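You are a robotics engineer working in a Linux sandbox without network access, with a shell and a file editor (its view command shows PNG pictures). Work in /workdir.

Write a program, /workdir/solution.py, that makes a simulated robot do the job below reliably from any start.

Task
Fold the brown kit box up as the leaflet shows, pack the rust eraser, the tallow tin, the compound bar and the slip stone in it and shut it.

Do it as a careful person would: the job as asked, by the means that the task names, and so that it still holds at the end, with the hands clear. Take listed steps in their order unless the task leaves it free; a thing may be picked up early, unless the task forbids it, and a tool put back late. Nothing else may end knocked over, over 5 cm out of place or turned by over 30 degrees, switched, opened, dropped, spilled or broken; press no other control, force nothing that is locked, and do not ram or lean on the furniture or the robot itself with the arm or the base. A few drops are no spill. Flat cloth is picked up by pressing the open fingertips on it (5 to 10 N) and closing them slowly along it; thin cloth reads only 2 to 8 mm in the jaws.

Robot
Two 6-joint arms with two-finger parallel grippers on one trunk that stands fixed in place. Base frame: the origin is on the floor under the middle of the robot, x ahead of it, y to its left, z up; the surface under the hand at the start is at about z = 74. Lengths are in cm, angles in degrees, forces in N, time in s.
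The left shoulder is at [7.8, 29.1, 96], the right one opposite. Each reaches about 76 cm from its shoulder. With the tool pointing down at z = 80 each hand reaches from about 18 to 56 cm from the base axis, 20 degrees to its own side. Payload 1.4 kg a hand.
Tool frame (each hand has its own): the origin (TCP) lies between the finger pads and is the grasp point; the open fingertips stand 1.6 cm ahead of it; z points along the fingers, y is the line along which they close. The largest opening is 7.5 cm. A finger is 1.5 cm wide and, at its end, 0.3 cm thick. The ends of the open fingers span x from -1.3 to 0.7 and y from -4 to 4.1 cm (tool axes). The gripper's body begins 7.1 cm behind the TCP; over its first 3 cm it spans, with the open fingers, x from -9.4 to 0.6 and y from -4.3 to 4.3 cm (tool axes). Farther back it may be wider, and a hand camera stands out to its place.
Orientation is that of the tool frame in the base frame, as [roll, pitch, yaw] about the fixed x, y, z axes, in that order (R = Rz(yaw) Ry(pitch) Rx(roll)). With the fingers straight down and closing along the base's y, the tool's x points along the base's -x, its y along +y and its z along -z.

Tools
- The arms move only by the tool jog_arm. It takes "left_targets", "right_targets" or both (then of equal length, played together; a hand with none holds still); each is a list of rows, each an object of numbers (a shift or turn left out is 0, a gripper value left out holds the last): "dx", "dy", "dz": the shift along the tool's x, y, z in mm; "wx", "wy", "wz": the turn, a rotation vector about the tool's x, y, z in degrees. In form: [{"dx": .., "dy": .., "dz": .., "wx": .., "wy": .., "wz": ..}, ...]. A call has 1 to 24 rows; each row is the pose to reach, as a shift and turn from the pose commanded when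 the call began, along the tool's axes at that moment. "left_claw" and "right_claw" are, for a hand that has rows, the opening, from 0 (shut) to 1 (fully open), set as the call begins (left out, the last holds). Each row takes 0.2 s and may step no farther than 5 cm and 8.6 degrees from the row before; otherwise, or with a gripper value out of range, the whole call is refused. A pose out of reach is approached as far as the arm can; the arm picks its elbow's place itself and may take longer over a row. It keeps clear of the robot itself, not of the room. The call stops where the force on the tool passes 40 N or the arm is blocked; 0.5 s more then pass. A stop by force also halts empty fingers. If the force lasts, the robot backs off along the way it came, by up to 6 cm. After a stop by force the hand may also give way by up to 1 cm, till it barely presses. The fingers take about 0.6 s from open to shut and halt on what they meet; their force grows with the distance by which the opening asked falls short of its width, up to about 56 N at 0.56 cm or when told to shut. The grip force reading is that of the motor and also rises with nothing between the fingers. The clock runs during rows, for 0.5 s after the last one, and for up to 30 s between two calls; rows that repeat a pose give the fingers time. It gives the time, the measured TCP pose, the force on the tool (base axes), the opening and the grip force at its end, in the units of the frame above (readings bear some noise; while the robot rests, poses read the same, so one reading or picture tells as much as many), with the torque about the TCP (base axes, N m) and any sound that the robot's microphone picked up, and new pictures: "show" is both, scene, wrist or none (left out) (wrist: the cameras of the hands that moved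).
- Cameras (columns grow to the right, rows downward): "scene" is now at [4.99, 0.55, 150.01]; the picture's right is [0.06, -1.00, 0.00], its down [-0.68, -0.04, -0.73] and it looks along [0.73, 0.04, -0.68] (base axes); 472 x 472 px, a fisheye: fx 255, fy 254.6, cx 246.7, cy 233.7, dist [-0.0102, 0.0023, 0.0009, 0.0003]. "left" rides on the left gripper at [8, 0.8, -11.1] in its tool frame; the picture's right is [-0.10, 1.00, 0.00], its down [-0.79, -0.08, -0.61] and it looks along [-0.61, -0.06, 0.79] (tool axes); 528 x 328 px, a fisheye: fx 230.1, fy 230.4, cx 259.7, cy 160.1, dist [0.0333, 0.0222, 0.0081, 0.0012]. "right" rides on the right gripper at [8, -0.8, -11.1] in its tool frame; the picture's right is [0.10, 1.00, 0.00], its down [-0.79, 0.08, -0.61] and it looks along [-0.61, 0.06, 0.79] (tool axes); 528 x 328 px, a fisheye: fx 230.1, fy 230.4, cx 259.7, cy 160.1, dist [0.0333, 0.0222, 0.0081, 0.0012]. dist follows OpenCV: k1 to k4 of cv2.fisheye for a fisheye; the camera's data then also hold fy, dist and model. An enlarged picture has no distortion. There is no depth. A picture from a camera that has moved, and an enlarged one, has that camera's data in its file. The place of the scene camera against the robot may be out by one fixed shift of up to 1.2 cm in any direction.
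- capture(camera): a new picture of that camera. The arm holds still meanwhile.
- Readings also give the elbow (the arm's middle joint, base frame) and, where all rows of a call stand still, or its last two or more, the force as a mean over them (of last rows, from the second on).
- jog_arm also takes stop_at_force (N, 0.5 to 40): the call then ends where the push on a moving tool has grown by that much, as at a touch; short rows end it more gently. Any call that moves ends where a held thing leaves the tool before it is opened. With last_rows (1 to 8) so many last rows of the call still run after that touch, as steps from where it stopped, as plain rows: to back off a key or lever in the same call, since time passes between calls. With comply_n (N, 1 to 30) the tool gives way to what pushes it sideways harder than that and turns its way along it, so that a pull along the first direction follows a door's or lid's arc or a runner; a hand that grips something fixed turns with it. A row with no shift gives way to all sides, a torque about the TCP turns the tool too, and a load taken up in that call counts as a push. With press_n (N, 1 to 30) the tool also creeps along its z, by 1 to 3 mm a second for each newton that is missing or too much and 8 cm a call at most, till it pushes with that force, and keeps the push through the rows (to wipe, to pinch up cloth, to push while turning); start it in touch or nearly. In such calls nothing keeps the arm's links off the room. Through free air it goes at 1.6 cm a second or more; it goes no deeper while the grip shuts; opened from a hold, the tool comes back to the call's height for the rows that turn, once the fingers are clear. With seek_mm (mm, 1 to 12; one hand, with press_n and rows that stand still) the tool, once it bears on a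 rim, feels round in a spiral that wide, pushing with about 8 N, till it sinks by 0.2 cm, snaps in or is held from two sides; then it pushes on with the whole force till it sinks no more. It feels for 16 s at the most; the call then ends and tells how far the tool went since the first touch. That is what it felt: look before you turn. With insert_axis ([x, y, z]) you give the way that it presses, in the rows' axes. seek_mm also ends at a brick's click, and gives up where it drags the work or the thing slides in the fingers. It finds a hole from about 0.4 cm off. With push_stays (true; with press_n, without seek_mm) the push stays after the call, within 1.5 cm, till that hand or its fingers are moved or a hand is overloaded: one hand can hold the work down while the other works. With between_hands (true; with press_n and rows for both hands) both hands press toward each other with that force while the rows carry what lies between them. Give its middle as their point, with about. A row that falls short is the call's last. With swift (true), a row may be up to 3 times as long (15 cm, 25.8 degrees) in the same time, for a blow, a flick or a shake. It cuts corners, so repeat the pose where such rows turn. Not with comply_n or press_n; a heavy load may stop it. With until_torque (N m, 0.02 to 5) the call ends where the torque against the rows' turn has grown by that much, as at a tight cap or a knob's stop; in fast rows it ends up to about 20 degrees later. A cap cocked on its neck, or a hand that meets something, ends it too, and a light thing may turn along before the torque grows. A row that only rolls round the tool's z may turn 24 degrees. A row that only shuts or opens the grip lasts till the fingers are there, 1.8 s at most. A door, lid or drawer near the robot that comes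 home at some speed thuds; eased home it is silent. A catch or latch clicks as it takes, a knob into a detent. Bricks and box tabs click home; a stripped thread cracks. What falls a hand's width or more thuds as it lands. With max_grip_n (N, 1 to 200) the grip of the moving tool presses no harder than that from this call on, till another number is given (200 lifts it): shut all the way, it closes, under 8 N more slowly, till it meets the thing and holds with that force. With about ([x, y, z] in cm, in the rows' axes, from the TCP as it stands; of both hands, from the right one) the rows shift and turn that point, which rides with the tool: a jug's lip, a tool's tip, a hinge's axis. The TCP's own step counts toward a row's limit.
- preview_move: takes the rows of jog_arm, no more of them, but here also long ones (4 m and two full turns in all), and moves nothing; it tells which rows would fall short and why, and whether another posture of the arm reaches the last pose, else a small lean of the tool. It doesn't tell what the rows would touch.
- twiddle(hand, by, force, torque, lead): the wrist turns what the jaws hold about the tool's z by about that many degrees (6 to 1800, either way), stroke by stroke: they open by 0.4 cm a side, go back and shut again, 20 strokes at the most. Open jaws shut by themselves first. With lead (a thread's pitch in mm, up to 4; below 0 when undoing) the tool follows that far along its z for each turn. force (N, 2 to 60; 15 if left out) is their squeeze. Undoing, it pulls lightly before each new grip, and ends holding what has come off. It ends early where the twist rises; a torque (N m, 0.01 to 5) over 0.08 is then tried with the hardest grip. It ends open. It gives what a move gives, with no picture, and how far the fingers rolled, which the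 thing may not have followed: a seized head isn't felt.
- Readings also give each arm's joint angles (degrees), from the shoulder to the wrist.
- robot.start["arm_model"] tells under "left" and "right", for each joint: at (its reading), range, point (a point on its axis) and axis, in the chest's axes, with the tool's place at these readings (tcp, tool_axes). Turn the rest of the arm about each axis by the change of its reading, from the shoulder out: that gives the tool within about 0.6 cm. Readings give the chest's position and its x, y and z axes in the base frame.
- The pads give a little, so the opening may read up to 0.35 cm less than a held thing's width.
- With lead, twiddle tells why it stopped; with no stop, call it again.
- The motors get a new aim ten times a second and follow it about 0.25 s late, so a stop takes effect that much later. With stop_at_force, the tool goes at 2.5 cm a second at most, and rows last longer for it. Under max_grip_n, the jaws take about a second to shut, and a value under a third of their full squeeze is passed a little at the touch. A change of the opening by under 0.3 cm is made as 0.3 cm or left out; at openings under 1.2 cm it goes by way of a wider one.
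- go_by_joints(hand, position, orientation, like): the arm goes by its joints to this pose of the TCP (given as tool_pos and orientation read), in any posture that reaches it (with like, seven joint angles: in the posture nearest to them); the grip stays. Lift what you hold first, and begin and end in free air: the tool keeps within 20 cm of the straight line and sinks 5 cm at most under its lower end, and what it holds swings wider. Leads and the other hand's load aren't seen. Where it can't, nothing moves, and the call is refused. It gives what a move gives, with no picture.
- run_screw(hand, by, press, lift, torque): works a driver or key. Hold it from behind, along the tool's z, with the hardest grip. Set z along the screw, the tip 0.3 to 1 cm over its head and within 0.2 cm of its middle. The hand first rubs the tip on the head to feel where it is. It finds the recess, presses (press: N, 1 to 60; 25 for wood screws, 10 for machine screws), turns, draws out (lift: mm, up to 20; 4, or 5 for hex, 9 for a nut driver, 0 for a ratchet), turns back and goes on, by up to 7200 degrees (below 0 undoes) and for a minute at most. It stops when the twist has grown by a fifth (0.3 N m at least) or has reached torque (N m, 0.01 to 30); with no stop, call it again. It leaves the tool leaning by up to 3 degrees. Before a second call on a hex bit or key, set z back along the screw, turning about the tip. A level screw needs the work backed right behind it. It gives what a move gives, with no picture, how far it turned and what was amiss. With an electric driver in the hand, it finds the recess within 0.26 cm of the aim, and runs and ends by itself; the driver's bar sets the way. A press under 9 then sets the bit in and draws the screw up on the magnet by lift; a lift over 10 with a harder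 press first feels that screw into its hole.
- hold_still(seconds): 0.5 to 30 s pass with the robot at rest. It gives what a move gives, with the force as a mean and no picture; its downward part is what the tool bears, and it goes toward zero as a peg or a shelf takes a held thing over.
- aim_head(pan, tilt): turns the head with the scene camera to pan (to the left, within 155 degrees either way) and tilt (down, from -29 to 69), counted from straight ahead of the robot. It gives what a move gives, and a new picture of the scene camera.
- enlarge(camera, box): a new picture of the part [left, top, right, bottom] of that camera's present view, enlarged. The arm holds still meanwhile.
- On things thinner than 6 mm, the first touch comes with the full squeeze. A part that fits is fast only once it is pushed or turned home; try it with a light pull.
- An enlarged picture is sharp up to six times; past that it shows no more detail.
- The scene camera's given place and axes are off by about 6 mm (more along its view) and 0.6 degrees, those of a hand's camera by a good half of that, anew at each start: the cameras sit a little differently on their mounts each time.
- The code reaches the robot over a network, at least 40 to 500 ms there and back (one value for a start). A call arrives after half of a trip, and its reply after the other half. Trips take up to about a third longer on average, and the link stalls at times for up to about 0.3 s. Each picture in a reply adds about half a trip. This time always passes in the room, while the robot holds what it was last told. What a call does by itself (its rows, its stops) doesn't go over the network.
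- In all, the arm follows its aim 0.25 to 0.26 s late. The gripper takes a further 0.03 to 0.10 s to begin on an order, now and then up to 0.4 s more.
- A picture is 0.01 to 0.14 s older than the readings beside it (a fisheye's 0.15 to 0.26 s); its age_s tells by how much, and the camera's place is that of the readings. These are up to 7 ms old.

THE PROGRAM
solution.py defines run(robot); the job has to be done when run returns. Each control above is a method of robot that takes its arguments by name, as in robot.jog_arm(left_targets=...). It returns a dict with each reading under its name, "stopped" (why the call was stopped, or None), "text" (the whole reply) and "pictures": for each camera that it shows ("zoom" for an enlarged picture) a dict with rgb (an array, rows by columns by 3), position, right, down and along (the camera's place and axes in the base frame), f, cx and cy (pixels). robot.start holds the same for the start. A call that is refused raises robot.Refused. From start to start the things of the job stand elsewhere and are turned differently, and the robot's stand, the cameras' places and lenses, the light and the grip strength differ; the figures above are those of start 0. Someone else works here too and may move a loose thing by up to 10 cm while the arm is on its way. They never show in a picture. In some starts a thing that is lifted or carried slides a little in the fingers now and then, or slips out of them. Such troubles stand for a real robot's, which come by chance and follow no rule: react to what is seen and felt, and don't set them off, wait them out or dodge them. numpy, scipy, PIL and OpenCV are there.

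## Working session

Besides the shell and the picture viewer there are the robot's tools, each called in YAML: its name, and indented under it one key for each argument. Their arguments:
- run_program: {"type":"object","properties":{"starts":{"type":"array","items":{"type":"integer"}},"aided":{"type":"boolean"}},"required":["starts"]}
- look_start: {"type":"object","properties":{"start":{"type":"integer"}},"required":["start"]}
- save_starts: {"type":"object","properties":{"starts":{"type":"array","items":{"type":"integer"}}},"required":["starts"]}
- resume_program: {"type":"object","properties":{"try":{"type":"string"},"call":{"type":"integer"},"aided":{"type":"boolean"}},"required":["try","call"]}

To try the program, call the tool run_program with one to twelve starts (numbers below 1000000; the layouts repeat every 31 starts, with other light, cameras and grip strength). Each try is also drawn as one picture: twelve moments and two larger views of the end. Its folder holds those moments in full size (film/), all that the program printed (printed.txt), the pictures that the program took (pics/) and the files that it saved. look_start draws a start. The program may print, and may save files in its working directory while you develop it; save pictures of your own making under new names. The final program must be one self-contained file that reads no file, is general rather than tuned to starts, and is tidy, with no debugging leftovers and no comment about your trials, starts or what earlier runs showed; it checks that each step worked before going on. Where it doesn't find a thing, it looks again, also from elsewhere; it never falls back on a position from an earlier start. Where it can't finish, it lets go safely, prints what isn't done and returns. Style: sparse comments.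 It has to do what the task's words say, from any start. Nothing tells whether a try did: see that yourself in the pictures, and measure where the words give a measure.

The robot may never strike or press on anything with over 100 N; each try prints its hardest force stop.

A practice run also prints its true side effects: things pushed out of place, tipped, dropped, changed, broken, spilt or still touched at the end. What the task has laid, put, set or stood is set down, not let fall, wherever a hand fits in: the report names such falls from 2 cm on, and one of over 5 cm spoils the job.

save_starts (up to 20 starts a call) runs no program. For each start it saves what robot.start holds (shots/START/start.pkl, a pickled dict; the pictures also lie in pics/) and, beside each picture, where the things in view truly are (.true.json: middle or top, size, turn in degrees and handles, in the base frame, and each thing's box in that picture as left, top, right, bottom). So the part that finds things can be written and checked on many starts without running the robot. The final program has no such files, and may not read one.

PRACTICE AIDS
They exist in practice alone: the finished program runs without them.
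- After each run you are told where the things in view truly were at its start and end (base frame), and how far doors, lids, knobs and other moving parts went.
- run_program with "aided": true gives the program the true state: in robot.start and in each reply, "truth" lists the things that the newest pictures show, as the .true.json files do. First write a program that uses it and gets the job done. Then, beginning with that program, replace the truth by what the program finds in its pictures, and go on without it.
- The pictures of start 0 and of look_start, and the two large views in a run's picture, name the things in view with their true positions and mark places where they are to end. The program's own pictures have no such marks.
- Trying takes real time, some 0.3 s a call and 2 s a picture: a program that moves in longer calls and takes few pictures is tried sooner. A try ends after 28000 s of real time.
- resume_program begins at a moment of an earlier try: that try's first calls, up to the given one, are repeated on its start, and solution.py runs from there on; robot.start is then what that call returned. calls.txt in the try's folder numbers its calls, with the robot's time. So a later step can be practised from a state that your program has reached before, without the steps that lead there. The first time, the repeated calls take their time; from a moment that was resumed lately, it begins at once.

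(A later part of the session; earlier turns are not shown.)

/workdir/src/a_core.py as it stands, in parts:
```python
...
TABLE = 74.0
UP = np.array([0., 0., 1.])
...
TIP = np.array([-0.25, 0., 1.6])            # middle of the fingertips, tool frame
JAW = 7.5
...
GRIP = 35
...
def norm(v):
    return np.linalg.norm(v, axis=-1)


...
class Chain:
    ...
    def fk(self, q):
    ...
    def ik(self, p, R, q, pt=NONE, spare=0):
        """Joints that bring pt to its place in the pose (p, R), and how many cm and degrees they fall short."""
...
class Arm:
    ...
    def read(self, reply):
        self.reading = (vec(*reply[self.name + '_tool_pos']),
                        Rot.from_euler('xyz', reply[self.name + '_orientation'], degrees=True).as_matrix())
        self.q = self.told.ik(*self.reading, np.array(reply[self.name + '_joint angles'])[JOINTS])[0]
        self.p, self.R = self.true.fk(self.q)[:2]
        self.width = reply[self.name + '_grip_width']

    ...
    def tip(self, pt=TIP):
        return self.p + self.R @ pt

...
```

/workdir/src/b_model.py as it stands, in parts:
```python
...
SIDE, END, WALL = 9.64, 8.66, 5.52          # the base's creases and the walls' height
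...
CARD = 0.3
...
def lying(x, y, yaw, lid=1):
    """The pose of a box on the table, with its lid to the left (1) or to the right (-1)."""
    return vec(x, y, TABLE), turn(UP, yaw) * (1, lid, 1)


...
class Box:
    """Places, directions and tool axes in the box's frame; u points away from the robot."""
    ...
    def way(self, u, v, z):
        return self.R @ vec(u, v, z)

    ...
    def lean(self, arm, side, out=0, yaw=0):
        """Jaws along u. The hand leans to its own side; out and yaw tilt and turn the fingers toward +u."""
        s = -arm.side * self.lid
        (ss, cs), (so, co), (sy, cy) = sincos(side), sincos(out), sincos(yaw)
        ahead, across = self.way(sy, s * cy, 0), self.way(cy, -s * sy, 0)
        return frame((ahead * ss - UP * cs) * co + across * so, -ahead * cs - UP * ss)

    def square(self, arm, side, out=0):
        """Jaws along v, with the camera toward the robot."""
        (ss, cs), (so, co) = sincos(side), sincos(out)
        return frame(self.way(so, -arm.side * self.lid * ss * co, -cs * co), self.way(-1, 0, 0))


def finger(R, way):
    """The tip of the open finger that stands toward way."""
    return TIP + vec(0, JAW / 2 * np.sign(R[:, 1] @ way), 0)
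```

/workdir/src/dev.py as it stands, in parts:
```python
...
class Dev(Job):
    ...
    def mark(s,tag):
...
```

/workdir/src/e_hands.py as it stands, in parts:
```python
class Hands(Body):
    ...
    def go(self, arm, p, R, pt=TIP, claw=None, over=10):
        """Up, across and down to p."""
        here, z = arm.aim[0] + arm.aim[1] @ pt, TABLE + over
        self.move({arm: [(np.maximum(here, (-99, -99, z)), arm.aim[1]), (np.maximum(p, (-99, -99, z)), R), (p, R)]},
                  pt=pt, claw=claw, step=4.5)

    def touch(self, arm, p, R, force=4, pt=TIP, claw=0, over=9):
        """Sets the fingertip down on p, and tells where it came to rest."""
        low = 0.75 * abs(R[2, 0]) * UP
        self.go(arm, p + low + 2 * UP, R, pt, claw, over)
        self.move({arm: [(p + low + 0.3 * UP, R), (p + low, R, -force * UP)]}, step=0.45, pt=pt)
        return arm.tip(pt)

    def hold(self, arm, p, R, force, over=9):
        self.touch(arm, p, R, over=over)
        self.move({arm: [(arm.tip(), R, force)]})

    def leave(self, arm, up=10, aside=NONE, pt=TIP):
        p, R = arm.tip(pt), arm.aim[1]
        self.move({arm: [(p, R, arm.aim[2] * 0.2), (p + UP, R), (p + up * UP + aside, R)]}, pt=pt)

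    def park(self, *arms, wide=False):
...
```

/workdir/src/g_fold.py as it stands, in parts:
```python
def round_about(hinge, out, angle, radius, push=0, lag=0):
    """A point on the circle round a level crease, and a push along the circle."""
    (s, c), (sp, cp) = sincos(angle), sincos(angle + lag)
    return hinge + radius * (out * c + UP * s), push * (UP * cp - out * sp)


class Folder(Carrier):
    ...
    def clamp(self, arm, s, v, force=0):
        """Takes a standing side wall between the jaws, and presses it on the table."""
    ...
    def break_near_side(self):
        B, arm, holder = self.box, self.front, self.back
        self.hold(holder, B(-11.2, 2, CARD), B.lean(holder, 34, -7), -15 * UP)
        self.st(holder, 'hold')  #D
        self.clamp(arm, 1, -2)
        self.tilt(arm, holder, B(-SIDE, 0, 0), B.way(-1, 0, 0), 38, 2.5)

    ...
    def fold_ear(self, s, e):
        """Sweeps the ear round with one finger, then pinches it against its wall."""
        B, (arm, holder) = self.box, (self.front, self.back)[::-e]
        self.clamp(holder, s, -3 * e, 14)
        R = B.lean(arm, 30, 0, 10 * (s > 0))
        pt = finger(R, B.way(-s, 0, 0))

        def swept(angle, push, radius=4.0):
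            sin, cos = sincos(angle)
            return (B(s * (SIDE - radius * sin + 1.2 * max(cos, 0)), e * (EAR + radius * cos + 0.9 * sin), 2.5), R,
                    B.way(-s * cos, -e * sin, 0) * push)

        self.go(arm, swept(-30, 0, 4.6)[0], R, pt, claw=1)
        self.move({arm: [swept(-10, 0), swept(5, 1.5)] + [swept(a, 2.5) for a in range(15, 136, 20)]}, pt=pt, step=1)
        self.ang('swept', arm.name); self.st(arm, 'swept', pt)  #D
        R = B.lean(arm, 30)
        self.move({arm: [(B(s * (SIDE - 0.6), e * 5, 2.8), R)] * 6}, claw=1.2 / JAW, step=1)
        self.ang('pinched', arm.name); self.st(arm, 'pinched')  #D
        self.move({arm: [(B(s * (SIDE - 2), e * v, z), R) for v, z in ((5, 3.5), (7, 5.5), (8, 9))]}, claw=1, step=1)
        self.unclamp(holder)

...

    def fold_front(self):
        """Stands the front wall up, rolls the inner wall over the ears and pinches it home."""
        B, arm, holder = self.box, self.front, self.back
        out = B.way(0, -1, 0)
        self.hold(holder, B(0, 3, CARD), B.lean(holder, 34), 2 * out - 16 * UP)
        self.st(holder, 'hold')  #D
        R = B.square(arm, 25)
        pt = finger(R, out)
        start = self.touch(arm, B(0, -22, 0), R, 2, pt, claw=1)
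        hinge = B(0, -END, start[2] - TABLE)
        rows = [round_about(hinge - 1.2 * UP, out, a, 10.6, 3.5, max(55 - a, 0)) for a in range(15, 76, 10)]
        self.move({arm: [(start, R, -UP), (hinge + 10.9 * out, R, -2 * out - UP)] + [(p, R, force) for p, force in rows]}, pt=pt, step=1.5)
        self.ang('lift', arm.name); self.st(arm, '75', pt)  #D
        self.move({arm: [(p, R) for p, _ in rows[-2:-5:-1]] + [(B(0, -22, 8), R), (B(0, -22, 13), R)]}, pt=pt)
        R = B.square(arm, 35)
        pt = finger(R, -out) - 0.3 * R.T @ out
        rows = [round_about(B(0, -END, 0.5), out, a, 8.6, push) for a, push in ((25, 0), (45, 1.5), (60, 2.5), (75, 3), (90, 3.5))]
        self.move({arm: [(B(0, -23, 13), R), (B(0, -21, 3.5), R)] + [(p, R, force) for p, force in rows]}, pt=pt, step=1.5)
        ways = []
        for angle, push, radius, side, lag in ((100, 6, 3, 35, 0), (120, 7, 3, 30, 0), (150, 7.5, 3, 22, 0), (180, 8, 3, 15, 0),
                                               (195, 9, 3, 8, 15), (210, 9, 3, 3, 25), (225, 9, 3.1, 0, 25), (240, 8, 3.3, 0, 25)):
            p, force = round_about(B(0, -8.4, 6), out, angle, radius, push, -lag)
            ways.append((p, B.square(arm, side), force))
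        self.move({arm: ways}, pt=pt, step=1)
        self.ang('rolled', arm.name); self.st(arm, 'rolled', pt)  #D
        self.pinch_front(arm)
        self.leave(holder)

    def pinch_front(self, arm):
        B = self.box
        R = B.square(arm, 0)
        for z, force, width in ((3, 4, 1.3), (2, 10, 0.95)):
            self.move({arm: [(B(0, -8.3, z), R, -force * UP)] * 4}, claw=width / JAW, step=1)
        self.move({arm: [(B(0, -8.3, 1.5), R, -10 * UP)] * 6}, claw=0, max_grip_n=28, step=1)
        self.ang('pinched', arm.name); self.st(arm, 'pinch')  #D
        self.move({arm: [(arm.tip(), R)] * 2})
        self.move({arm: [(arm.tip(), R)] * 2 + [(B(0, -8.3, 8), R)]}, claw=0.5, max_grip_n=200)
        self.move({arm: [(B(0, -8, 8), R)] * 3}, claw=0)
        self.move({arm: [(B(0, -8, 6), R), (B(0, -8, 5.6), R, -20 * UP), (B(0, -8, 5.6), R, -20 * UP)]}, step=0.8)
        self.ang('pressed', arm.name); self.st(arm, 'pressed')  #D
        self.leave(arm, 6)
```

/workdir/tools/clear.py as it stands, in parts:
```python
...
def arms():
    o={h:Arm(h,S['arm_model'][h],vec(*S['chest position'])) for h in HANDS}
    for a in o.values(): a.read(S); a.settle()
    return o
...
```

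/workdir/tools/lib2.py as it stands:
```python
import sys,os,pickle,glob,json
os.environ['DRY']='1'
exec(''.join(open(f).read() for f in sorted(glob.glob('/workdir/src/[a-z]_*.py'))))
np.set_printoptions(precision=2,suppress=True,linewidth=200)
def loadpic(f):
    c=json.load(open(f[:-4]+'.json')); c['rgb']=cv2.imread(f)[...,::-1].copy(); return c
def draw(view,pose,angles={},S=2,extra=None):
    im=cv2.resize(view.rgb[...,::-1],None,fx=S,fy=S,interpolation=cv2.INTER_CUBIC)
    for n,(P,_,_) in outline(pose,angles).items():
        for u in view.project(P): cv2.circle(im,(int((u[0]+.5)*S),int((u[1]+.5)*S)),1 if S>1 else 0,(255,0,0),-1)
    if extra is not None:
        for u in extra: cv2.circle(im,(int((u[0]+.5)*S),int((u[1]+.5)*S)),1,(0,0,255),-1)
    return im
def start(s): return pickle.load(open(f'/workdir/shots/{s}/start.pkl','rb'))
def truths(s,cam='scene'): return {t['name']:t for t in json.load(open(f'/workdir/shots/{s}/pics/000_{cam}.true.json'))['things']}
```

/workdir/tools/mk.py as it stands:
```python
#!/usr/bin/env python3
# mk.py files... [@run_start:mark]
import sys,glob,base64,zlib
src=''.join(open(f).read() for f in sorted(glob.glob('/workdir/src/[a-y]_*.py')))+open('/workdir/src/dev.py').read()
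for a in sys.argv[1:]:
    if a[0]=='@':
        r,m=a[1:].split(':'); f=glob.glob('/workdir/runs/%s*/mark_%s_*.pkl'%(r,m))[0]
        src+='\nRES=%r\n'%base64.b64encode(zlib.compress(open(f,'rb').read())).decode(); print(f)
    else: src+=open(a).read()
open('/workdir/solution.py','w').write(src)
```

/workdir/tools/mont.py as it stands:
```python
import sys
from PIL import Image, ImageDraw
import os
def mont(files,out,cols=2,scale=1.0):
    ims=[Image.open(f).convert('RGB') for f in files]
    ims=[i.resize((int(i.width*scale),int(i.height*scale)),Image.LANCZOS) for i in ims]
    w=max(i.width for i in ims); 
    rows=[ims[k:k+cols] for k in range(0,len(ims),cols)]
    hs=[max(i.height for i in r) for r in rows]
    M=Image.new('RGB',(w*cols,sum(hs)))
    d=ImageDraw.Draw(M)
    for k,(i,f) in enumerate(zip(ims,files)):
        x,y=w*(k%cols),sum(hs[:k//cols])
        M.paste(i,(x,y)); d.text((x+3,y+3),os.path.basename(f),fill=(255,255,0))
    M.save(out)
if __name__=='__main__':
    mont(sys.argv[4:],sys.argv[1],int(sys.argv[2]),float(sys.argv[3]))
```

```bash
cd /workdir; grep -l "pinch r" runs/0[0-4]*/log.txt | while read f; do echo "== $f"; grep -E -A3 "150:|pinched: .*(inner|top)|pinch r|SOUND|rolled" $f | sed -E 's/ +/ /g; s/\[ /[/g; s/ \]/]/g' | cut -c1-150 | head -24; done 2>/dev/null | tail -75; python3 tools/mont.py /tmp/a.png 2 1 runs/049_start7/pics/24[16]_right.png runs/049_start7/pics/25[16]_right.png
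```

```text
== runs/049_start7/log.txt
[208] rolled: top 78, inner 40, front 82, side+ 91, side- 91 | 42.9 -5.5 1 
[208] rolled r at [0.2 -5.3 4.2] off [0.2 1.4 1.1] F [0.3 -6. -9.5] w 7.5
[212] pinched: top 80, inner 86, front 90, ear-- 90, ear+- 91, side+ 89, side- 89 | 42.9 -5.9 1 
[212] pinch r at [0.2 -8.4 3.8] off [0.2 -0.1 2.3] F [0.3 1. -20.1] w 1.29
[217] pressed: inner 65, front 24, top 58, ear+- 89, side+ 84, side- 86 | 42.9 -5.9 1 
[217] pressed r at [-0.7 -8.6 1.8] off [-0.7 -0.6 -3.8] F [-1.1 -0.6 -4.5] w 0.0
[221] look (42.4 -6.4 1) n=204: inner 49, top 45, front 38 | 42.9 -5.9 1 
```

View /tmp/a.png

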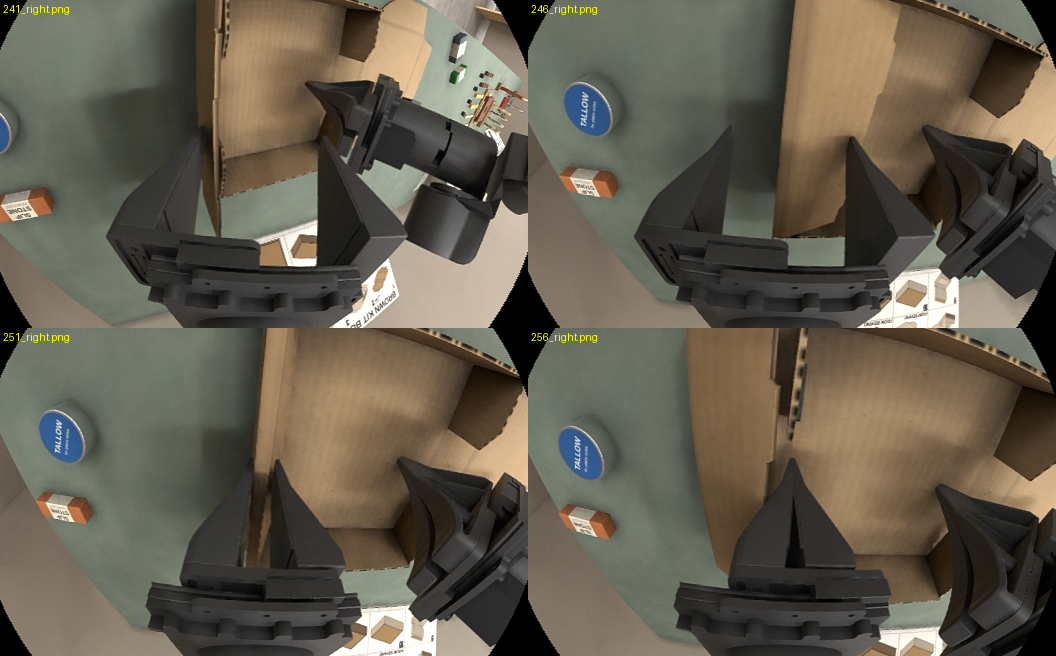

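```bash
cd /workdir; for f in $(grep -l -E "pinch (r|right)|rolled" runs/0[0-4]*/printed.txt runs/0[0-3]*/log.txt 2>/dev/null); do echo "== $f"; grep -E "150|pinched: .*(inner|top)|pinch|SOUND|rolled|press" $f | grep -v ear | sed -E 's/ +/ /g; s/\[ /[/g; s/ \]/]/g' | cut -c1-170 | head -16; done 2>/dev/null | tail -60; grep -l "click" runs/*/printed.txt runs/*/log.txt 2>/dev/null
```

```text
== runs/030_start1/printed.txt
[150] 90 r at [-0.3 -8.2 10.5] off [-0.3 0.4 0.2] F [0.7 1.9 0.3] w 7.49
[153] pinch r at [-0.4 -8.3 2.5] off [-0.4 0. 0.3] F [0.3 0.2 -2.1] w 0.83
== runs/031_start1/printed.txt
[154] pinch r at [-0.3 -8.3 3.] off [-0.3 -0. 0.] F [0.4 0. -4.2] w 1.37
MARK pinch 154
[155] pinch r at [-0.2 -8.3 2.7] off [-0.2 -0. 0.7] F [0.4 0.4 -13.9] w 1.4
[156] pinch r at [-0.2 -8.3 2.7] off [-0.2 -0. 0.7] F [0.4 0.4 -13.9] w 1.22
[157] pinch r at [-0.2 -8.5 2.5] off [-0.2 -0.2 1.] F [0.3 0.7 -25.1] w 0.9
== runs/034_start1/printed.txt
[155] pinch r at [-0.1 -8. 3.] off [-0.1 0.3 0.] F [0.5 -0.2 -3.6] w 1.37
[156] pinch r at [-0.1 -7.9 3.] off [-0.1 0.4 0.] F [0.6 -0.2 -3.5] w 1.3
[157] pinch r at [-0.1 -7.9 3.] off [-0.1 0.4 0.] F [0.5 -0.2 -3.7] w 1.12
[158] pinch r at [-0.1 -8.1 3.] off [-0.1 0.2 0.] F [0.3 0.1 -4.] w 0.86
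== runs/035_start1/printed.txt
[155] pinch r at [-0. -7.9 2.9] off [-0. 0.2 0.2] F [0.3 0. -15.5] w 1.26
[156] pinch r at [-0.1 -7.9 2.8] off [-0.1 0.2 0.1] F [0.3 -0. -22.] w 1.19
[157] pinch r at [-0.3 -8. 2.5] off [-0.3 0.1 -0.2] F [-0. -0.1 -29.] w 1.19
[158] pinch r at [-0.4 -8.2 1.7] off [-0.4 -0.1 -1.] F [-0.3 -0.3 -26.7] w 0.86
runs/035_start1/printed.txt
```

```bash
cd /workdir; for r in 031 034 035; do echo == $r; sed -E 's/ +/ /g; s/\[ /[/g; s/ \]/]/g' runs/${r}_start1/printed.txt | cut -c1-170 | tail -24; done; sed -n '/^def run/,$p' runs/035_start1/solution.py
```

```text
== 031
[151] over: front wall 91, inner wall 15, Lback ear 71, Lfront ear 102, Lside 83, Rback ear 98, Rfront ear 99, Rside 83, wall top 59 | [39.0, -8.0, 74.1] -2.0 0
[151] over r at [-0.2 -4.8 6.5] off [-0.2 0.6 0.5] F [0.5 -0.6 -9.1] w 7.49
[152] 120: front wall 91, inner wall 27, Lback ear 71, Lfront ear 104, Lside 86, Rback ear 98, Rfront ear 99, Rside 86, wall top 68 | [39.0, -8.1, 74.1] -2.0 0
[152] down r at [-0.2 -4.7 5.3] off [-0.2 1.1 0.8] F [0.6 -1.8 -11.3] w 7.49
[153] 150: front wall 87, inner wall 68, Lback ear 71, Lfront ear 89, Lside 89, Rback ear 98, Rfront ear 89, Rside 89, wall top 74 | [39.0, -8.1, 74.1] -2.0 0
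[153] down r at [-0.3 -6.2 3.4] off [-0.3 0.5 0.2] F [0.4 -5.4 -6.8] w 7.49
[154] pinched: front wall 89, inner wall 96, Lback ear 72, Lfront ear 90, Lside 89, Rback ear 98, Rfront ear 90, Rside 89, wall top 75 | [39.0, -8.6, 74.1] -3.0 0
[154] pinch r at [-0.3 -8.3 3.] off [-0.3 -0. 0.] F [0.4 0. -4.2] w 1.37
MARK pinch 154
[155] pinched: front wall 89, inner wall 96, Lback ear 72, Lfront ear 90, Lside 88, Rback ear 98, Rfront ear 90, Rside 88, wall top 75 | [39.0, -8.6, 74.1] -3.0 0
[155] pinch r at [-0.2 -8.3 2.7] off [-0.2 -0. 0.7] F [0.4 0.4 -13.9] w 1.4
[156] pinched: front wall 90, inner wall 102, Lback ear 72, Lfront ear 91, Lside 88, Rback ear 98, Rfront ear 91, Rside 88, wall top 70 | [39.0, -8.6, 74.1] -3.0 0
[156] pinch r at [-0.2 -8.3 2.7] off [-0.2 -0. 0.7] F [0.4 0.4 -13.9] w 1.22
[157] pinched: front wall 90, inner wall 108, Lback ear 72, Lfront ear 90, Lside 88, Rback ear 98, Rfront ear 90, Rside 88, wall top 72 | [39.0, -8.6, 74.1] -3.0 0
[157] pinch r at [-0.2 -8.5 2.5] off [-0.2 -0.2 1.] F [0.3 0.7 -25.1] w 0.9
[160] rolled: front wall 90, inner wall 108, Lback ear 72, Lfront ear 90, Lside 88, Rback ear 98, Rfront ear 90, Rside 88, wall top 71 | [39.0, -8.6, 74.1] -3.0 0
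MARK front 160
== 034
[155] pinched 8: front wall 89, inner wall 96, Lback ear 72, Lfront ear 90, Lside 89, Rback ear 98, Rfront ear 90, Rside 89, wall top 75 | [39.0, -8.6, 74.1] -3.0 0
[155] pinch r at [-0.1 -8. 3.] off [-0.1 0.3 0.] F [0.5 -0.2 -3.6] w 1.37
[156] pinched 14: front wall 90, inner wall 98, Lback ear 72, Lfront ear 90, Lside 88, Rback ear 98, Rfront ear 90, Rside 88, wall top 74 | [39.0, -8.6, 74.1] -3.0 0
[156] pinch r at [-0.1 -7.9 3.] off [-0.1 0.4 0.] F [0.6 -0.2 -3.5] w 1.3
[157] pinched 22: front wall 90, inner wall 105, Lback ear 72, Lfront ear 91, Lside 88, Rback ear 98, Rfront ear 90, Rside 88, wall top 69 | [39.0, -8.6, 74.1] -3.0 0
[157] pinch r at [-0.1 -7.9 3.] off [-0.1 0.4 0.] F [0.5 -0.2 -3.7] w 1.12
[158] pinched 40: front wall 90, inner wall 112, Lback ear 72, Lfront ear 90, Lside 88, Rback ear 98, Rfront ear 90, Rside 88, wall top 68 | [39.0, -8.6, 74.1] -3.0 0
[158] pinch r at [-0.1 -8.1 3.] off [-0.1 0.2 0.] F [0.3 0.1 -4.] w 0.86
[161] rolled: front wall 51, inner wall 62, Lback ear 72, Lfront ear 88, Lside 83, Rback ear 98, Rfront ear 89, Rside 88, wall top 42 | [39.0, -8.6, 74.1] -3.0 0
[163] p: front wall 51, inner wall 62, Lfront ear 88, Lside 83, Rfront ear 89, Rside 88, wall top 42 | [39.0, -8.6, 74.1] -3.0 0
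MARK front 163
== 035
[155] pinched 16 15: front wall 90, inner wall 100, Lback ear 72, Lfront ear 90, Lside 88, Rback ear 98, Rfront ear 90, Rside 88, wall top 72 | [39.0, -8.6, 74.1] -3.0 0
[155] pinch r at [-0. -7.9 2.9] off [-0. 0.2 0.2] F [0.3 0. -15.5] w 1.26
['stopped', 'text', 't', 'left_tool_pos', 'left_orientation', 'left_wrist_force', 'left_mean force', 'left_moment', 'left_grip_width', 'left_finger_force', 'left_joint an
[156] pinched 22 22: front wall 90, inner wall 102, Lback ear 72, Lfront ear 91, Lside 88, Rback ear 98, Rfront ear 90, Rside 88, wall top 70 | [39.0, -8.6, 74.1] -3.0 0
[156] pinch r at [-0.1 -7.9 2.8] off [-0.1 0.2 0.1] F [0.3 -0. -22.] w 1.19
[157] pinched 22 30: front wall 90, inner wall 103, Lback ear 72, Lfront ear 91, Lside 88, Rback ear 98, Rfront ear 90, Rside 88, wall top 70 | [39.0, -8.6, 74.1] -3.0 0
[157] pinch r at [-0.3 -8. 2.5] off [-0.3 0.1 -0.2] F [-0. -0.1 -29.] w 1.19
[158] pinched 30 32: front wall 90, inner wall 106, Lback ear 72, Lfront ear 90, Lside 88, Rback ear 98, Rfront ear 90, Rside 88, wall top 74 | [39.0, -8.6, 74.1] -3.0 0
[158] pinch r at [-0.4 -8.2 1.7] off [-0.4 -0.1 -1.] F [-0.3 -0.3 -26.7] w 0.86
 [159] stopped in row 2 (right hand): the force on the tool passed its limit at 40 N (the reading
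[161] rolled: front wall 90, inner wall 106, Lback ear 72, Lfront ear 90, Lside 88, Rback ear 98, Rfront ear 90, Rside 88, wall top 73 | [39.0, -8.7, 74.1] -3.0 0
MARK front 162
 SOUND ['heard: click, click'] ['heard']
 [165] heard: click, click
[165] p r at [-0.2 -7.8 5.7] off [-0.1 0.2 -0.3] F [-0.2 -0.2 -16.4] w 0.0
[166] top: front wall 90, inner wall 99, Lback ear 72, Lfront ear 90, Lside 89, Rback ear 97, Rfront ear 90, Rside 89, wall top 81 | [38.0, -12.3, 74.1] -4.0 0
[167] p r at [-0.6 -7.9 5.] off [-0.4 -0. -0.7] F [-0.6 0.2 -29.] w 0.0
[168] top: front wall 90, inner wall 94, Lback ear 72, Lfront ear 90, Lside 89, Rback ear 97, Rfront ear 90, Rside 89, wall top 85 | [38.0, -12.3, 74.1] -4.0 0
[171] left: front wall 90, inner wall 94, Lfront ear 90, Lside 89, Rfront ear 90, Rside 89, wall top 85 | [38.0, -12.3, 74.2] -4.0 0
MARK seat 171
def run(robot):
    b=Dev(robot); B=tbox(b); f,k=B.front,B.back
    R=square(B,f,0)
    for g,F in ((16,15),(22,22),(22,30),(30,32)):
        b.move({f:[(B(0,-8.1,2.7),R,-F*UP)]*4},claw=0,max_grip_n=g,step=1,show='wrist'); b.ang('pinched %d %d'%(g,F),None); b.st(f,'pinch',B); print(list(b.reply))if g==16 else 0
    b.move({f:[(f.tip(),R)]*2+[(f.tip()+9*UP,R)]},claw=0.5,max_grip_n=200); leave(b,k); b.ang('rolled'); park(b); b.mark('front')
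    B=tbox(b); R=lean(B,f,0)
    touch(b,f,B(0,-8.1,5.8),R,3,claw=0)
    for F in (18,33):
        press(b,f,-F*UP); b.st(f,'p',B); b.ang('top',box=[230,280,330,380])
    leave(b,f); park(b); b.ang('left'); b.mark('seat')

RES={'n': 154, 'cmd': {'left': ([[34.89432061122173, 0.41716273434724593, 70.79136256105788], [[-0.04092211755876738, 0.9903563065084152, -0.13236225464051224], [0.9157173761801338, -0.01582444464649825, -0.40151123759292784], [-0.39973374545599805, -0.13763710659064088, -0.9062389086952061]]], [[39.03331274471813, -3.776059268542381, 76.11601780391625], [[0.028932994029634188, 0.9993908270190971, -0.019515550890739152], [0.8285325452656875, -0.034899496702501046, -0.55885225826284], [-0.5591929034707472, -1.6652923520567362e-16, -0.8290375725550425]], [-0.06979899340500194, -1.9987816540381915, -16.0]]), 'right': ([[38.201613068790195, -16.471440070857867, 77.83173662039316], [[-0.9993664285546893, 0.03483312402541815, -0.007307184716073361], [0.03490047630857613, 0.9993475052927951, -0.009301635259559678], [0.006978411802086399, -0.009550766236130446, -0.9999300398693021]]], [[38.41051692926351, -16.284474015247746, 78.6], [[-0.9993908270190964, 0.034899496702501004, -4.197895844119392e-18], [0.03489949670250097, 0.9993908270190962, 8.239273770809517e-17], [-7.070803677348199e-18, -8.219604182629137e-17, -1.0000000000000007]], [0.0, 0.0, -4.0]])}, 'truth': {'brown kit box': {'name': 'brown kit box', 'centre': [39.0, -8.6, 74.1], 'size': [19.3, 17.3, 0.3], 'yaw': -3.0, 'tilt': 0, 'foot_top_z': [74.0, 74.3]}, 'rust eraser': {'name': 'rust eraser', 'centre': [28.2, 30.0, 75.0], 'size': [6.4, 4.0, 2.0], 'yaw': -20.0, 'tilt': 0, 'foot_top_z': [74.0, 76.0]}, 'inside': {'name': 'brown kit box inside', 'top': [39.0, -8.4, 74.3], 'size': [16.6, 13.6], 'yaw':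 -3.0}, 'tallow tin': {'name': 'tallow tin', 'centre': [32.6, -39.8, 75.0], 'size': [5.2, 5.2, 2.0], 'yaw': 162.0, 'tilt': 0, 'foot_top_z': [74.0, 76.0]}, 'compound bar': {'name': 'compound bar', 'centre': [45.7, 39.8, 75.0], 'size': [6.6, 3.0, 2.0], 'yaw': -84.0, 'tilt': 0, 'foot_top_z': [74.0, 76.0]}, 'slip stone': {'name': 'slip stone', 'centre': [56.1, -33.9, 74.9], 'size': [7.0, 2.6, 1.8], 'yaw': 162.0, 'tilt': 0, 'foot_top_z': [74.0, 75.8]}, 'left front ear': {'name': 'brown kit box left front ear', 'centre': [31.9, -16.6, 76.9], 'handles': [[34.2, -16.7, 75.9]], 'moves': 'turns', 'axis': [-0.01, 0.0, 1.0], 'pivot': [29.0, -16.5, 77.0], 'now': 89.6, 'shut_open': [90.0, 0.0]}, 'left side': {'name': 'brown kit box left side', 'centre': [29.3, -8.1, 76.9], 'moves': 'turns', 'axis': [0.05, 1.0, 0.0], 'pivot': [29.4, -8.1, 74.1], 'now': 89.2, 'shut_open': [90.0, 0.0]}, 'left back ear': {'name': 'brown kit box left back ear', 'centre': [32.5, 1.0, 76.9], 'handles': [[34.7, 1.6, 75.9]], 'moves': 'turns', 'axis': [0.01, 0.0, -1.0], 'pivot': [29.7, 0.2, 77.0], 'now': 71.6, 'shut_open': [90.0, 0.0]}, 'left lid wing': {'name': 'brown kit box left lid wing', 'centre': [28.6, 15.1, 74.2], 'handles': [[26.9, 16.4, 74.2]], 'moves': 'turns', 'axis': [0.04, 1.0, 0.0], 'pivot': [30.7, 14.6, 74.1], 'now': 1.1, 'shut_open': [90.0, 0.0]}, 'front wall': {'name': 'brown kit box front wall', 'centre': [38.6, -17.3, 76.9], 'moves': 'turns', 'axis': [-1.0, 0.05, 0.0], 'pivot': [38.6, -17.2, 74.1], 'now': 89.1, 'shut_open': [90.0, 0.0]}, 'wall top': {'name': 'brown kit box wall top', 'centre': [38.6, -17.0, 79.7], 'moves': 'turns', 'axis': [-1.0, 0.05, 0.0], 'pivot': [38.6, -17.3, 79.6], 'now': 75.1, 'shut_open': [90.0, 0.0]}, 'inner wall': {'name': 'brown kit box inner wall', 'centre': [38.7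, -16.2, 77.2], 'handles': [[38.7, -15.8, 75.3]], 'moves': 'turns', 'axis': [-1.0, 0.05, 0.0], 'pivot': [38.6, -16.7, 79.8], 'now': 95.5, 'shut_open': [90.0, 0.0]}, 'back wall': {'name': 'brown kit box back wall', 'centre': [39.5, 2.8, 74.1], 'moves': 'turns', 'axis': [1.0, -0.05, 0.0], 'pivot': [39.4, 0.1, 74.1], 'now': 0.1, 'shut_open': [90.0, 0.0]}, 'lid': {'name': 'brown kit box lid', 'centre': [40.6, 14.1, 74.1], 'moves': 'turns', 'axis': [1.0, -0.06, 0.0], 'pivot': [40.1, 6.0, 74.1], 'now': 0.2, 'shut_open': [90.0, 0.0]}, 'lid flap': {'name': 'brown kit box lid flap', 'centre': [40.0, 25.5, 74.1], 'handles': [[40.0, 27.1, 74.1]], 'moves': 'turns', 'axis': [1.0, 0.01, 0.0], 'pivot': [40.0, 23.2, 74.1], 'now': -0.0, 'shut_open': [90.0, 0.0]}, 'right lid wing': {'name': 'brown kit box right lid wing', 'centre': [51.4, 15.5, 74.2], 'handles': [[53.2, 16.8, 74.2]], 'moves': 'turns', 'axis': [0.01, -1.0, 0.0], 'pivot': [49.3, 15.1, 74.1], 'now': 1.1, 'shut_open': [90.0, 0.0]}, 'right back ear': {'name': 'brown kit box right back ear', 'centre': [46.1, -1.0, 76.9], 'handles': [[43.9, -1.2, 76.5]], 'moves': 'turns', 'axis': [0.01, 0.0, 1.0], 'pivot': [49.1, -0.7, 77.0], 'now': 97.5, 'shut_open': [90.0, 0.0]}, 'right front ear': {'name': 'brown kit box right front ear', 'centre': [45.4, -17.2, 76.9], 'handles': [[43.1, -17.1, 76.5]], 'moves': 'turns', 'axis': [-0.01, 0.0, -1.0], 'pivot': [48.3, -17.3, 77.0], 'now': 89.6, 'shut_open': [90.0, 0.0]}, 'right side': {'name': 'brown kit box right side', 'centre': [48.7, -9.0, 76.9], 'moves': 'turns', 'axis': [-0.05, -1.0, 0.0], 'pivot': [48.7, -9.0, 74.1], 'now': 89.2, 'shut_open': [90.0, 0.0]}}, 'model': {'left': {'at': [27.93, 10.33, 0.0, 92.21, 77.23, 89.69, 27.92], 'range': [[-148.0, 173.0], [-88.0, 118.0], [0.0, 0.0], [2.0,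 175.0], [-88.0, 88.0], [2.0, 178.0], [-118.0, 118.0]], 'point': [[6.0, 30.0, -4.09], [7.77, 29.06, 0.0], [7.77, 29.06, 0.0], [11.95, 26.84, 25.97], [34.23, 15.03, 26.51], [37.74, 13.17, 19.12], [34.26, 15.0, 15.58]], 'axis': [[0.0, 0.0, -1.0], [0.4684, 0.8835, 0.0], [0.0, 0.0, 0.0], [0.4684, 0.8835, 0.0], [0.4684, 0.8835, 0.0], [0.8835, -0.4684, 0.0039], [-0.001, 0.0066, 1.0]], 'slides': [False, False, False, False, False, False, False], 'tcp': [29.87, 14.91, 2.48], 'tool_axes': [[-1.0, 0.0003, -0.001], [0.0003, 1.0, -0.0066], [0.001, -0.0066, -1.0]]}, 'right': {'at': [31.13, 15.74, 0.0, 93.01, 70.79, 89.61, 30.84], 'range': [[-148.0, 173.0], [-88.0, 118.0], [0.0, 0.0], [2.0, 175.0], [-88.0, 88.0], [2.0, 178.0], [-118.0, 118.0]], 'point': [[6.0, -30.0, -4.09], [7.71, -28.96, 0.0], [7.71, -28.96, 0.0], [13.84, -25.26, 25.41], [35.35, -12.27, 23.21], [38.79, -10.2, 15.85], [35.42, -12.21, 12.29]], 'axis': [[0.0, 0.0, 1.0], [-0.5169, 0.856, 0.0], [0.0, 0.0, 0.0], [-0.5169, 0.856, 0.0], [-0.5169, 0.856, 0.0], [-0.856, -0.5169, -0.0079], [0.0032, 0.01, -0.9999]], 'slides': [False, False, False, False, False, False, False], 'tcp': [31.06, -12.1, -0.83], 'tool_axes': [[-1.0, -0.005, -0.0033], [-0.0051, 0.9999, 0.01], [0.0032, 0.01, -0.9999]]}}}
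```

```bash
cd /workdir; ls runs/049_start7/pics | grep scene.png | tr '\n' ' '; f=$(ls runs/049_start7/pics/*scene.png | sed -n 3,4p); python3 - $f <<'E'
import sys,cv2,numpy as np
ims=[cv2.resize(cv2.imread(f)[130:330,130:380],None,fx=2.4,fy=2.4,interpolation=cv2.INTER_CUBIC) for f in sys.argv[1:]]
cv2.imwrite('/tmp/a.png',np.hstack(ims))
E
```

```text
080_scene.png 125_scene.png 226_scene.png 
```

View /tmp/a.png

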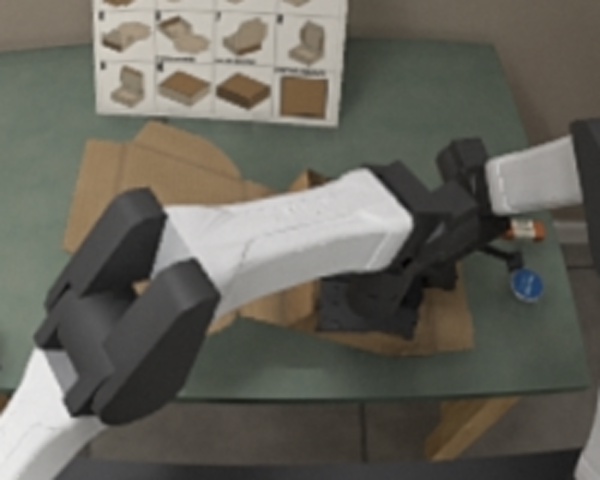

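```bash
cd /workdir; python3 - <<'E'
import sys,cv2,numpy as np
cv2.imwrite('/tmp/a.png',cv2.resize(cv2.imread('runs/049_start7/pics/125_scene.png')[110:350,110:400],None,fx=2.2,fy=2.2,interpolation=cv2.INTER_CUBIC))
E
cat > tools/dry.py <<'E'
#!/usr/bin/env python3
# kinematic dry run: dry.py x y lid 'python statements on b'
import sys
exec(open('/workdir/tools/lib2.py').read())
for f in os.environ.get('EX','').split(): exec(open(f).read())
S=start(1)
def spheres(a,q,w):
    p,R,P,X=a.true.fk(q); L=[]
    n=np.cross(X[2],P[3]-P[2]); n/=np.linalg.norm(n); n*=np.sign(n[2]) if abs(n[2])>.2 else np.sign(n[0])
    for t in np.linspace(0,1,6): L.append((*(P[2]+(P[3]-P[2])*t+n*5*(1-t)),4,0))
    for t in np.linspace(0,1,5): L.append((*(P[1]+(P[2]-P[1])*t),4.5,0))
    L+=[(*(P[4]-X[4]*1),4,1),(*(P[4]-X[4]*3),3.8,1),(*P[3],4.5,1)]
    T=[(-4.4,0,z,3.2,2) for z in(-10,-13,-16)]+[(x,y,-8,1.6,3) for x in(-8.4,-5.8,-3.2,-.6) for y in(-3,0,3)]+[(x,0,-12,1.5,4) for x in(1,4)]+[(8.4,y,-12,2.2,4) for y in(-1,1)]
    for s in(-1,1): T+=[(-.3,s*(w/2+.1),1.4,.2,5),(-1,s*(w/2+.3),0,1,5),(-4,s*(w/2+.8),-3,1.3,5),(-.8,s*(w/2+.8),-3.5,1.3,5),(-7.5,s*(w/2+1),-5.8,1.3,5)]
    L+=[(*(p+R@np.array(t[:3])),t[3],t[4]) for t in T]
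    return np.array(L)
NM=['arm','wrist','roll','body','cam','finger']; TH=float(os.environ.get('TH',2))
class Dry(Dev):
    def st(s,*a,**k): pass
    ang=mark=wait=st
    def look(s,*a,**k): s.park(); return s.box
    def call(s,*a,**k): return {}
    def move(s,ways,pt=TIP,step=2.5,claw=None,**k):
        rows={a:a.path(w,pt[a] if isinstance(pt,dict) else pt,step) for a,w in ways.items()}; n=max(map(len,rows.values()))
        worst=(99,);lim=(99,);deck=(99,);low=(99,)
        for a in s.arms:
            if not hasattr(a,'qc'): a.qc=a.q
            if claw is not None and a in rows: a.width=7.5*claw
        for i in range(n):
            for a,path in rows.items():
                a.command,a.aim=path[min(i,len(path)-1)]; a.q,e,e2=a.true.ik(*a.aim[:2],a.q,TIP,4); e+=e2/10; a.qc,ec,_=a.true.ik(*a.command,a.q); a.p,a.R=a.aim[:2]
                for q,ee in((a.q,e),(a.qc,ec)):
                    m=np.minimum(q-a.true.limits[:,0],a.true.limits[:,1]-q); m[2]-=15
                    lim=min(lim,(round(m.min()-10*ee),a.name[0],'j%d'%m.argmin(),i))
            for which in('q','qc'):
                A_,B_=[spheres(a,getattr(a,which),a.width) for a in s.arms]
                d=np.linalg.norm(A_[:,None,:3]-B_[None,:,:3],axis=2)-A_[:,None,3]-B_[None,:,3]; i0,i1=np.unravel_index(d.argmin(),d.shape)
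                worst=min(worst,(round(d.min(),1),which,NM[int(A_[i0,4])],NM[int(B_[i1,4])],i))
                for T in(A_,B_):
                    T=T[T[:,4]>0]; d=np.hypot(np.maximum(T[:,0]-15,0),np.maximum(T[:,2]-89,0))-T[:,3]+np.maximum(abs(T[:,1])-41,0)
                    deck=min(deck,(round(d.min(),1),which,NM[int(T[d.argmin(),4])],i))
                    if which=='q':
                        T=T[T[:,4]<5]; d=T[:,2]-T[:,3]-74; low=min(low,(round(d.min(),1),NM[int(T[d.argmin(),4])],i))
        o=[(t,*[x if isinstance(x,str) else float(x) for x in v]) for t,v,th in(('arms',worst,TH),('limit',lim,0),('deck',deck,1),('low',low,1.5)) if v[0]<th]
        if o:
            fr=sys._getframe(1); st=[]
            while fr and len(st)<2: st.append(fr.f_code.co_name); fr=fr.f_back
            builtins.print('   !',' '.join(st),str(o).replace("'",''))
        return True
def print(*a): pass
for spec in sys.argv[2:]:
    x,y,lid,edge=map(float,spec.split(','))
    b=Dry(type('R',(),dict(start=S))); b.box=Box(lying(x,y,0,int(lid))); b.front,b.back=b.arms[::-b.box.lid]; b.edge=edge; b.leaflet=75; b.y=y
    for stmt in sys.argv[1].split(';'):
        builtins.print(spec,stmt); b.park(); exec(stmt)
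E
TH=3 python3 tools/dry.py 'b.break_far_side();b.fold_side(1);b.break_near_side();b.fold_side(-1);b.fold_ear(-1,-1);b.fold_ear(1,-1);b.fold_ear(1,1);b.fold_ear(-1,1);b.break_front();b.fold_front()' 41.5,-5.5,1,27 | uniq | cut -c1-150
```

```text
Traceback (most recent call last):
  File "/workdir/tools/dry.py", line 18, in <module>
    class Dry(Dev):
              ^^^
NameError: name 'Dev' is not defined
```

View /tmp/a.png

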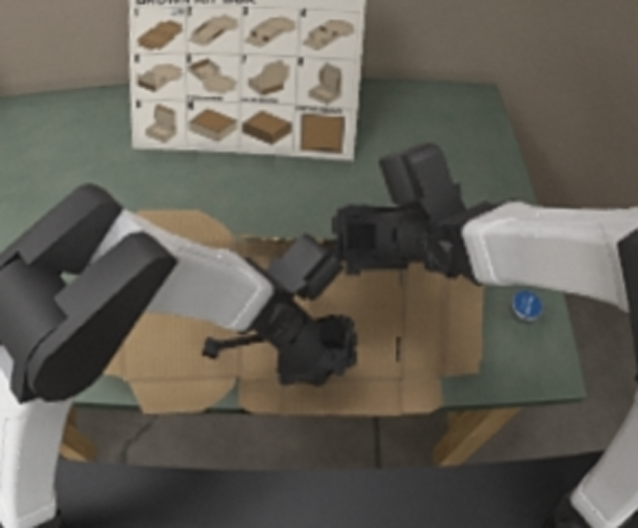

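```bash
cd /workdir; sed -i "s#^for f in os.environ.get('EX'#exec(open('/workdir/src/dev.py').read())\nfor f in os.environ.get('EX'#" tools/dry.py
python3 - <<'E'
p='/workdir/src/g_fold.py'; s=open(p).read()
s=s.replace("B.lean(holder, 34, -7), -15 * UP)","B.lean(holder, 34, np.clip(2 * (B.middle[0] - 39), -5, 8)), -15 * UP)")
open(p,'w').write(s)
E
TH=2 python3 tools/dry.py 'b.break_far_side();b.fold_side(1);b.break_near_side();b.fold_side(-1);b.fold_ear(-1,-1);b.fold_ear(1,-1);b.fold_ear(1,1);b.fold_ear(-1,1);b.break_front();b.fold_front()' 41.5,-5.5,1,27 37.5,-6,1,19 | uniq | cut -c1-130
```

```text
41.5,-5.5,1,27 b.break_far_side()
41.5,-5.5,1,27 b.fold_side(1)
   ! swing fold_over [(arms, 1.6, q, body, finger, 0.0)]
   ! fold_over fold_side [(arms, 1.7, q, body, finger, 0.0)]
41.5,-5.5,1,27 b.break_near_side()
41.5,-5.5,1,27 b.fold_side(-1)
   ! swing fold_over [(arms, 1.3, q, body, finger, 0.0)]
   ! fold_over fold_side [(arms, 1.5, q, body, finger, 0.0)]
41.5,-5.5,1,27 b.fold_ear(-1,-1)
   ! fold_ear <module> [(arms, 0.8, q, body, finger, 1.0)]
   ! fold_ear <module> [(arms, 0.6, q, body, finger, 0.0)]
41.5,-5.5,1,27 b.fold_ear(1,-1)
   ! fold_ear <module> [(arms, 0.8, q, body, finger, 2.0)]
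   ! fold_ear <module> [(arms, 0.6, q, body, finger, 0.0)]
41.5,-5.5,1,27 b.fold_ear(1,1)
   ! park <module> [(limit, -5.0, l, j2, 1.0)]
   ! go fold_ear [(limit, -4.0, l, j2, 11.0)]
   ! fold_ear <module> [(arms, 0.8, q, finger, body, 2.0)]
   ! fold_ear <module> [(arms, 0.6, q, finger, body, 0.0)]
41.5,-5.5,1,27 b.fold_ear(-1,1)
   ! fold_ear <module> [(arms, 0.8, q, finger, body, 1.0)]
   ! fold_ear <module> [(arms, 0.6, q, finger, body, 0.0)]
41.5,-5.5,1,27 b.break_front()
41.5,-5.5,1,27 b.fold_front()
37.5,-6,1,19 b.break_far_side()
37.5,-6,1,19 b.fold_side(1)
   ! swing fold_over [(arms, 1.6, q, body, finger, 0.0)]
   ! fold_over fold_side [(arms, 1.7, q, body, finger, 0.0)]
37.5,-6,1,19 b.break_near_side()
37.5,-6,1,19 b.fold_side(-1)
   ! swing fold_over [(arms, 1.3, q, body, finger, 0.0)]
   ! fold_over fold_side [(arms, 1.5, q, body, finger, 0.0)]
37.5,-6,1,19 b.fold_ear(-1,-1)
   ! go fold_ear [(limit, -3.0, r, j2, 14.0), (deck, -0.3, q, finger, 14.0)]
   ! fold_ear <module> [(limit, -2.0, r, j2, 0.0), (deck, 0.5, q, finger, 0.0)]
   ! fold_ear <module> [(arms, 0.8, q, body, finger, 1.0)]
   ! fold_ear <module> [(arms, 0.6, q, body, finger, 0.0)]
37.5,-6,1,19 b.fold_ear(1,-1)
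   ! fold_ear <module> [(arms, 0.8, q, body, finger, 2.0)]
   ! fold_ear <module> [(arms, 0.6, q, body, finger, 0.0)]
37.5,-6,1,19 b.fold_ear(1,1)
   ! fold_ear <module> [(arms, 0.8, q, finger, body, 2.0)]
   ! fold_ear <module> [(arms, 0.6, q, finger, body, 0.0)]
37.5,-6,1,19 b.fold_ear(-1,1)
   ! go fold_ear [(deck, -0.3, q, finger, 14.0)]
   ! fold_ear <module> [(deck, 0.5, q, finger, 0.0)]
   ! fold_ear <module> [(arms, 0.8, q, finger, body, 1.0)]
   ! fold_ear <module> [(arms, 0.6, q, finger, body, 0.0)]
37.5,-6,1,19 b.break_front()
37.5,-6,1,19 b.fold_front()
```

```bash
cd /workdir; python3 - <<'E'
p='/workdir/src/g_fold.py'; s=open(p).read()
s=s.replace("self.clamp(holder, s, -3 * e, 14)","self.clamp(holder, s, -3.4 * e, 14)")
i=s.index("    def fold_front(self):")
s=s[:i]+'''    def fold_front(self):
        """Stands the front wall up, rolls the inner wall over the ears and pinches it home."""
        B, arm, holder = self.box, self.front, self.back
        out = B.way(0, -1, 0)
        self.hold(holder, B(0, 3, CARD), B.lean(holder, 34), 2 * out - 16 * UP)
        self.st(holder, 'hold')  #D
        if self.angles['front'] < 25:
            R = B.square(arm, 25)
            pt = finger(R, out)
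            start = self.touch(arm, B(0, -22, 0), R, 2, pt, claw=1)
            hinge = B(0, -END, start[2] - TABLE)
            rows = [round_about(hinge - 1.2 * UP, out, a, 10.6, 3.5, max(55 - a, 0)) for a in range(15, 76, 10)]
            self.move({arm: [(start, R, -UP), (hinge + 10.9 * out, R, -2 * out - UP)] + [(p, R, force) for p, force in rows]},
                      pt=pt, step=1.5)
            self.move({arm: [(p, R) for p, _ in rows[-2:-5:-1]] + [(B(0, -22, 8), R), (B(0, -22, 13), R)]}, pt=pt)
        R = B.square(arm, 35)
        pt = finger(R, -out) - 0.3 * R.T @ out
        reach = 9.5 if self.angles.get('top', 0) < 15 else 6.5
        rows = [round_about(B(0, -END, 0.5), out, a, reach, push) for a, push in ((25, 0), (45, 1.5), (60, 2.5), (75, 3), (90, 3.5))]
        self.go(arm, B(0, -21.5, 4), R, pt, claw=1, over=13)
        self.move({arm: [(p, R, force) for p, force in rows]}, pt=pt, step=1.5)
        self.ang('up', arm.name); self.st(arm, 'up', pt)  #D
        for stretch in (((100, 6, 35, 0), (120, 6, 30, 0), (150, 6.5, 22, 0), (180, 7, 15, 10)),
                        ((195, 8, 8, 20), (210, 8, 3, 30)), ((225, 8, 0, 35), (240, 8, 0, 40))):
            rows = [round_about(B(0, -8.4, 6), out, angle, 4, push, -lag) + (side,) for angle, push, side, lag in stretch]
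            self.move({arm: [(p, B.square(arm, side), force) for p, force, side in rows]}, pt=pt, step=1)
            self.ang('rolled', arm.name); self.st(arm, 'rolled', pt)  #D
        self.pinch_front(arm)
        self.leave(holder)

    def pinch_front(self, arm):
        B = self.box
        R = B.square(arm, 0)
        self.move({arm: [(B(0, -8.2, 2.2), R, -4 * UP)] * 4}, claw=1.6 / JAW, step=1)
        self.ang('pinched', arm.name); self.st(arm, 'pinch')  #D
        self.move({arm: [(arm.tip(), R, -26 * UP)] * 8}, claw=0, max_grip_n=GRIP, step=1.5)
        self.ang('pinched', arm.name); self.st(arm, 'pinch')  #D
        self.move({arm: [(arm.tip(), R)] * 2})
        self.move({arm: [(arm.tip(), R)] * 2 + [(B(0, -8.3, 8), R)]}, claw=0.5, max_grip_n=200)
        self.ang('released', arm.name)  #D
        self.move({arm: [(B(0, -7.9, 8), R)] * 3}, claw=0)
        self.move({arm: [(B(0, -7.9, 6.3), R), (B(0, -7.9, 5.7), R, -4 * UP)]}, step=0.5)
        self.st(arm, 'on top')  #D
        if arm.tip()[2] > TABLE + 5:
            self.move({arm: [(arm.tip(), R, -22 * UP)] * 3}, step=1.5)
        self.ang('pressed', arm.name); self.st(arm, 'pressed')  #D
        self.leave(arm, 6)
'''
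open(p,'w').write(s)
E
cat > ex/r3.py <<'E'
def run(robot):
    b=Dev(robot)
    b.fold_front(); b.angles.update(front=90, top=90, inner=90); b.look(); b.mark('front')
E
python3 tools/mk.py ex/r3.py @049_start7:prefront; grep -n "prefront\|^19[4-8] " runs/049_start7/calls.txt; head -3 runs/049_start7/calls.txt; tail -2 runs/049_start7/calls.txt
```

```text
/workdir/runs/049_start7/mark_prefront_196.pkl
194:194 408.9 s jog_arm
195:195 412.4 s jog_arm
196:196 412.4 s enlarge
197:197 416.6 s jog_arm
198:198 419.0 s jog_arm
1 3.8 s jog_arm
2 5.0 s aim_head
3 5.1 s enlarge
220 463.5 s jog_arm
221 463.6 s enlarge
```

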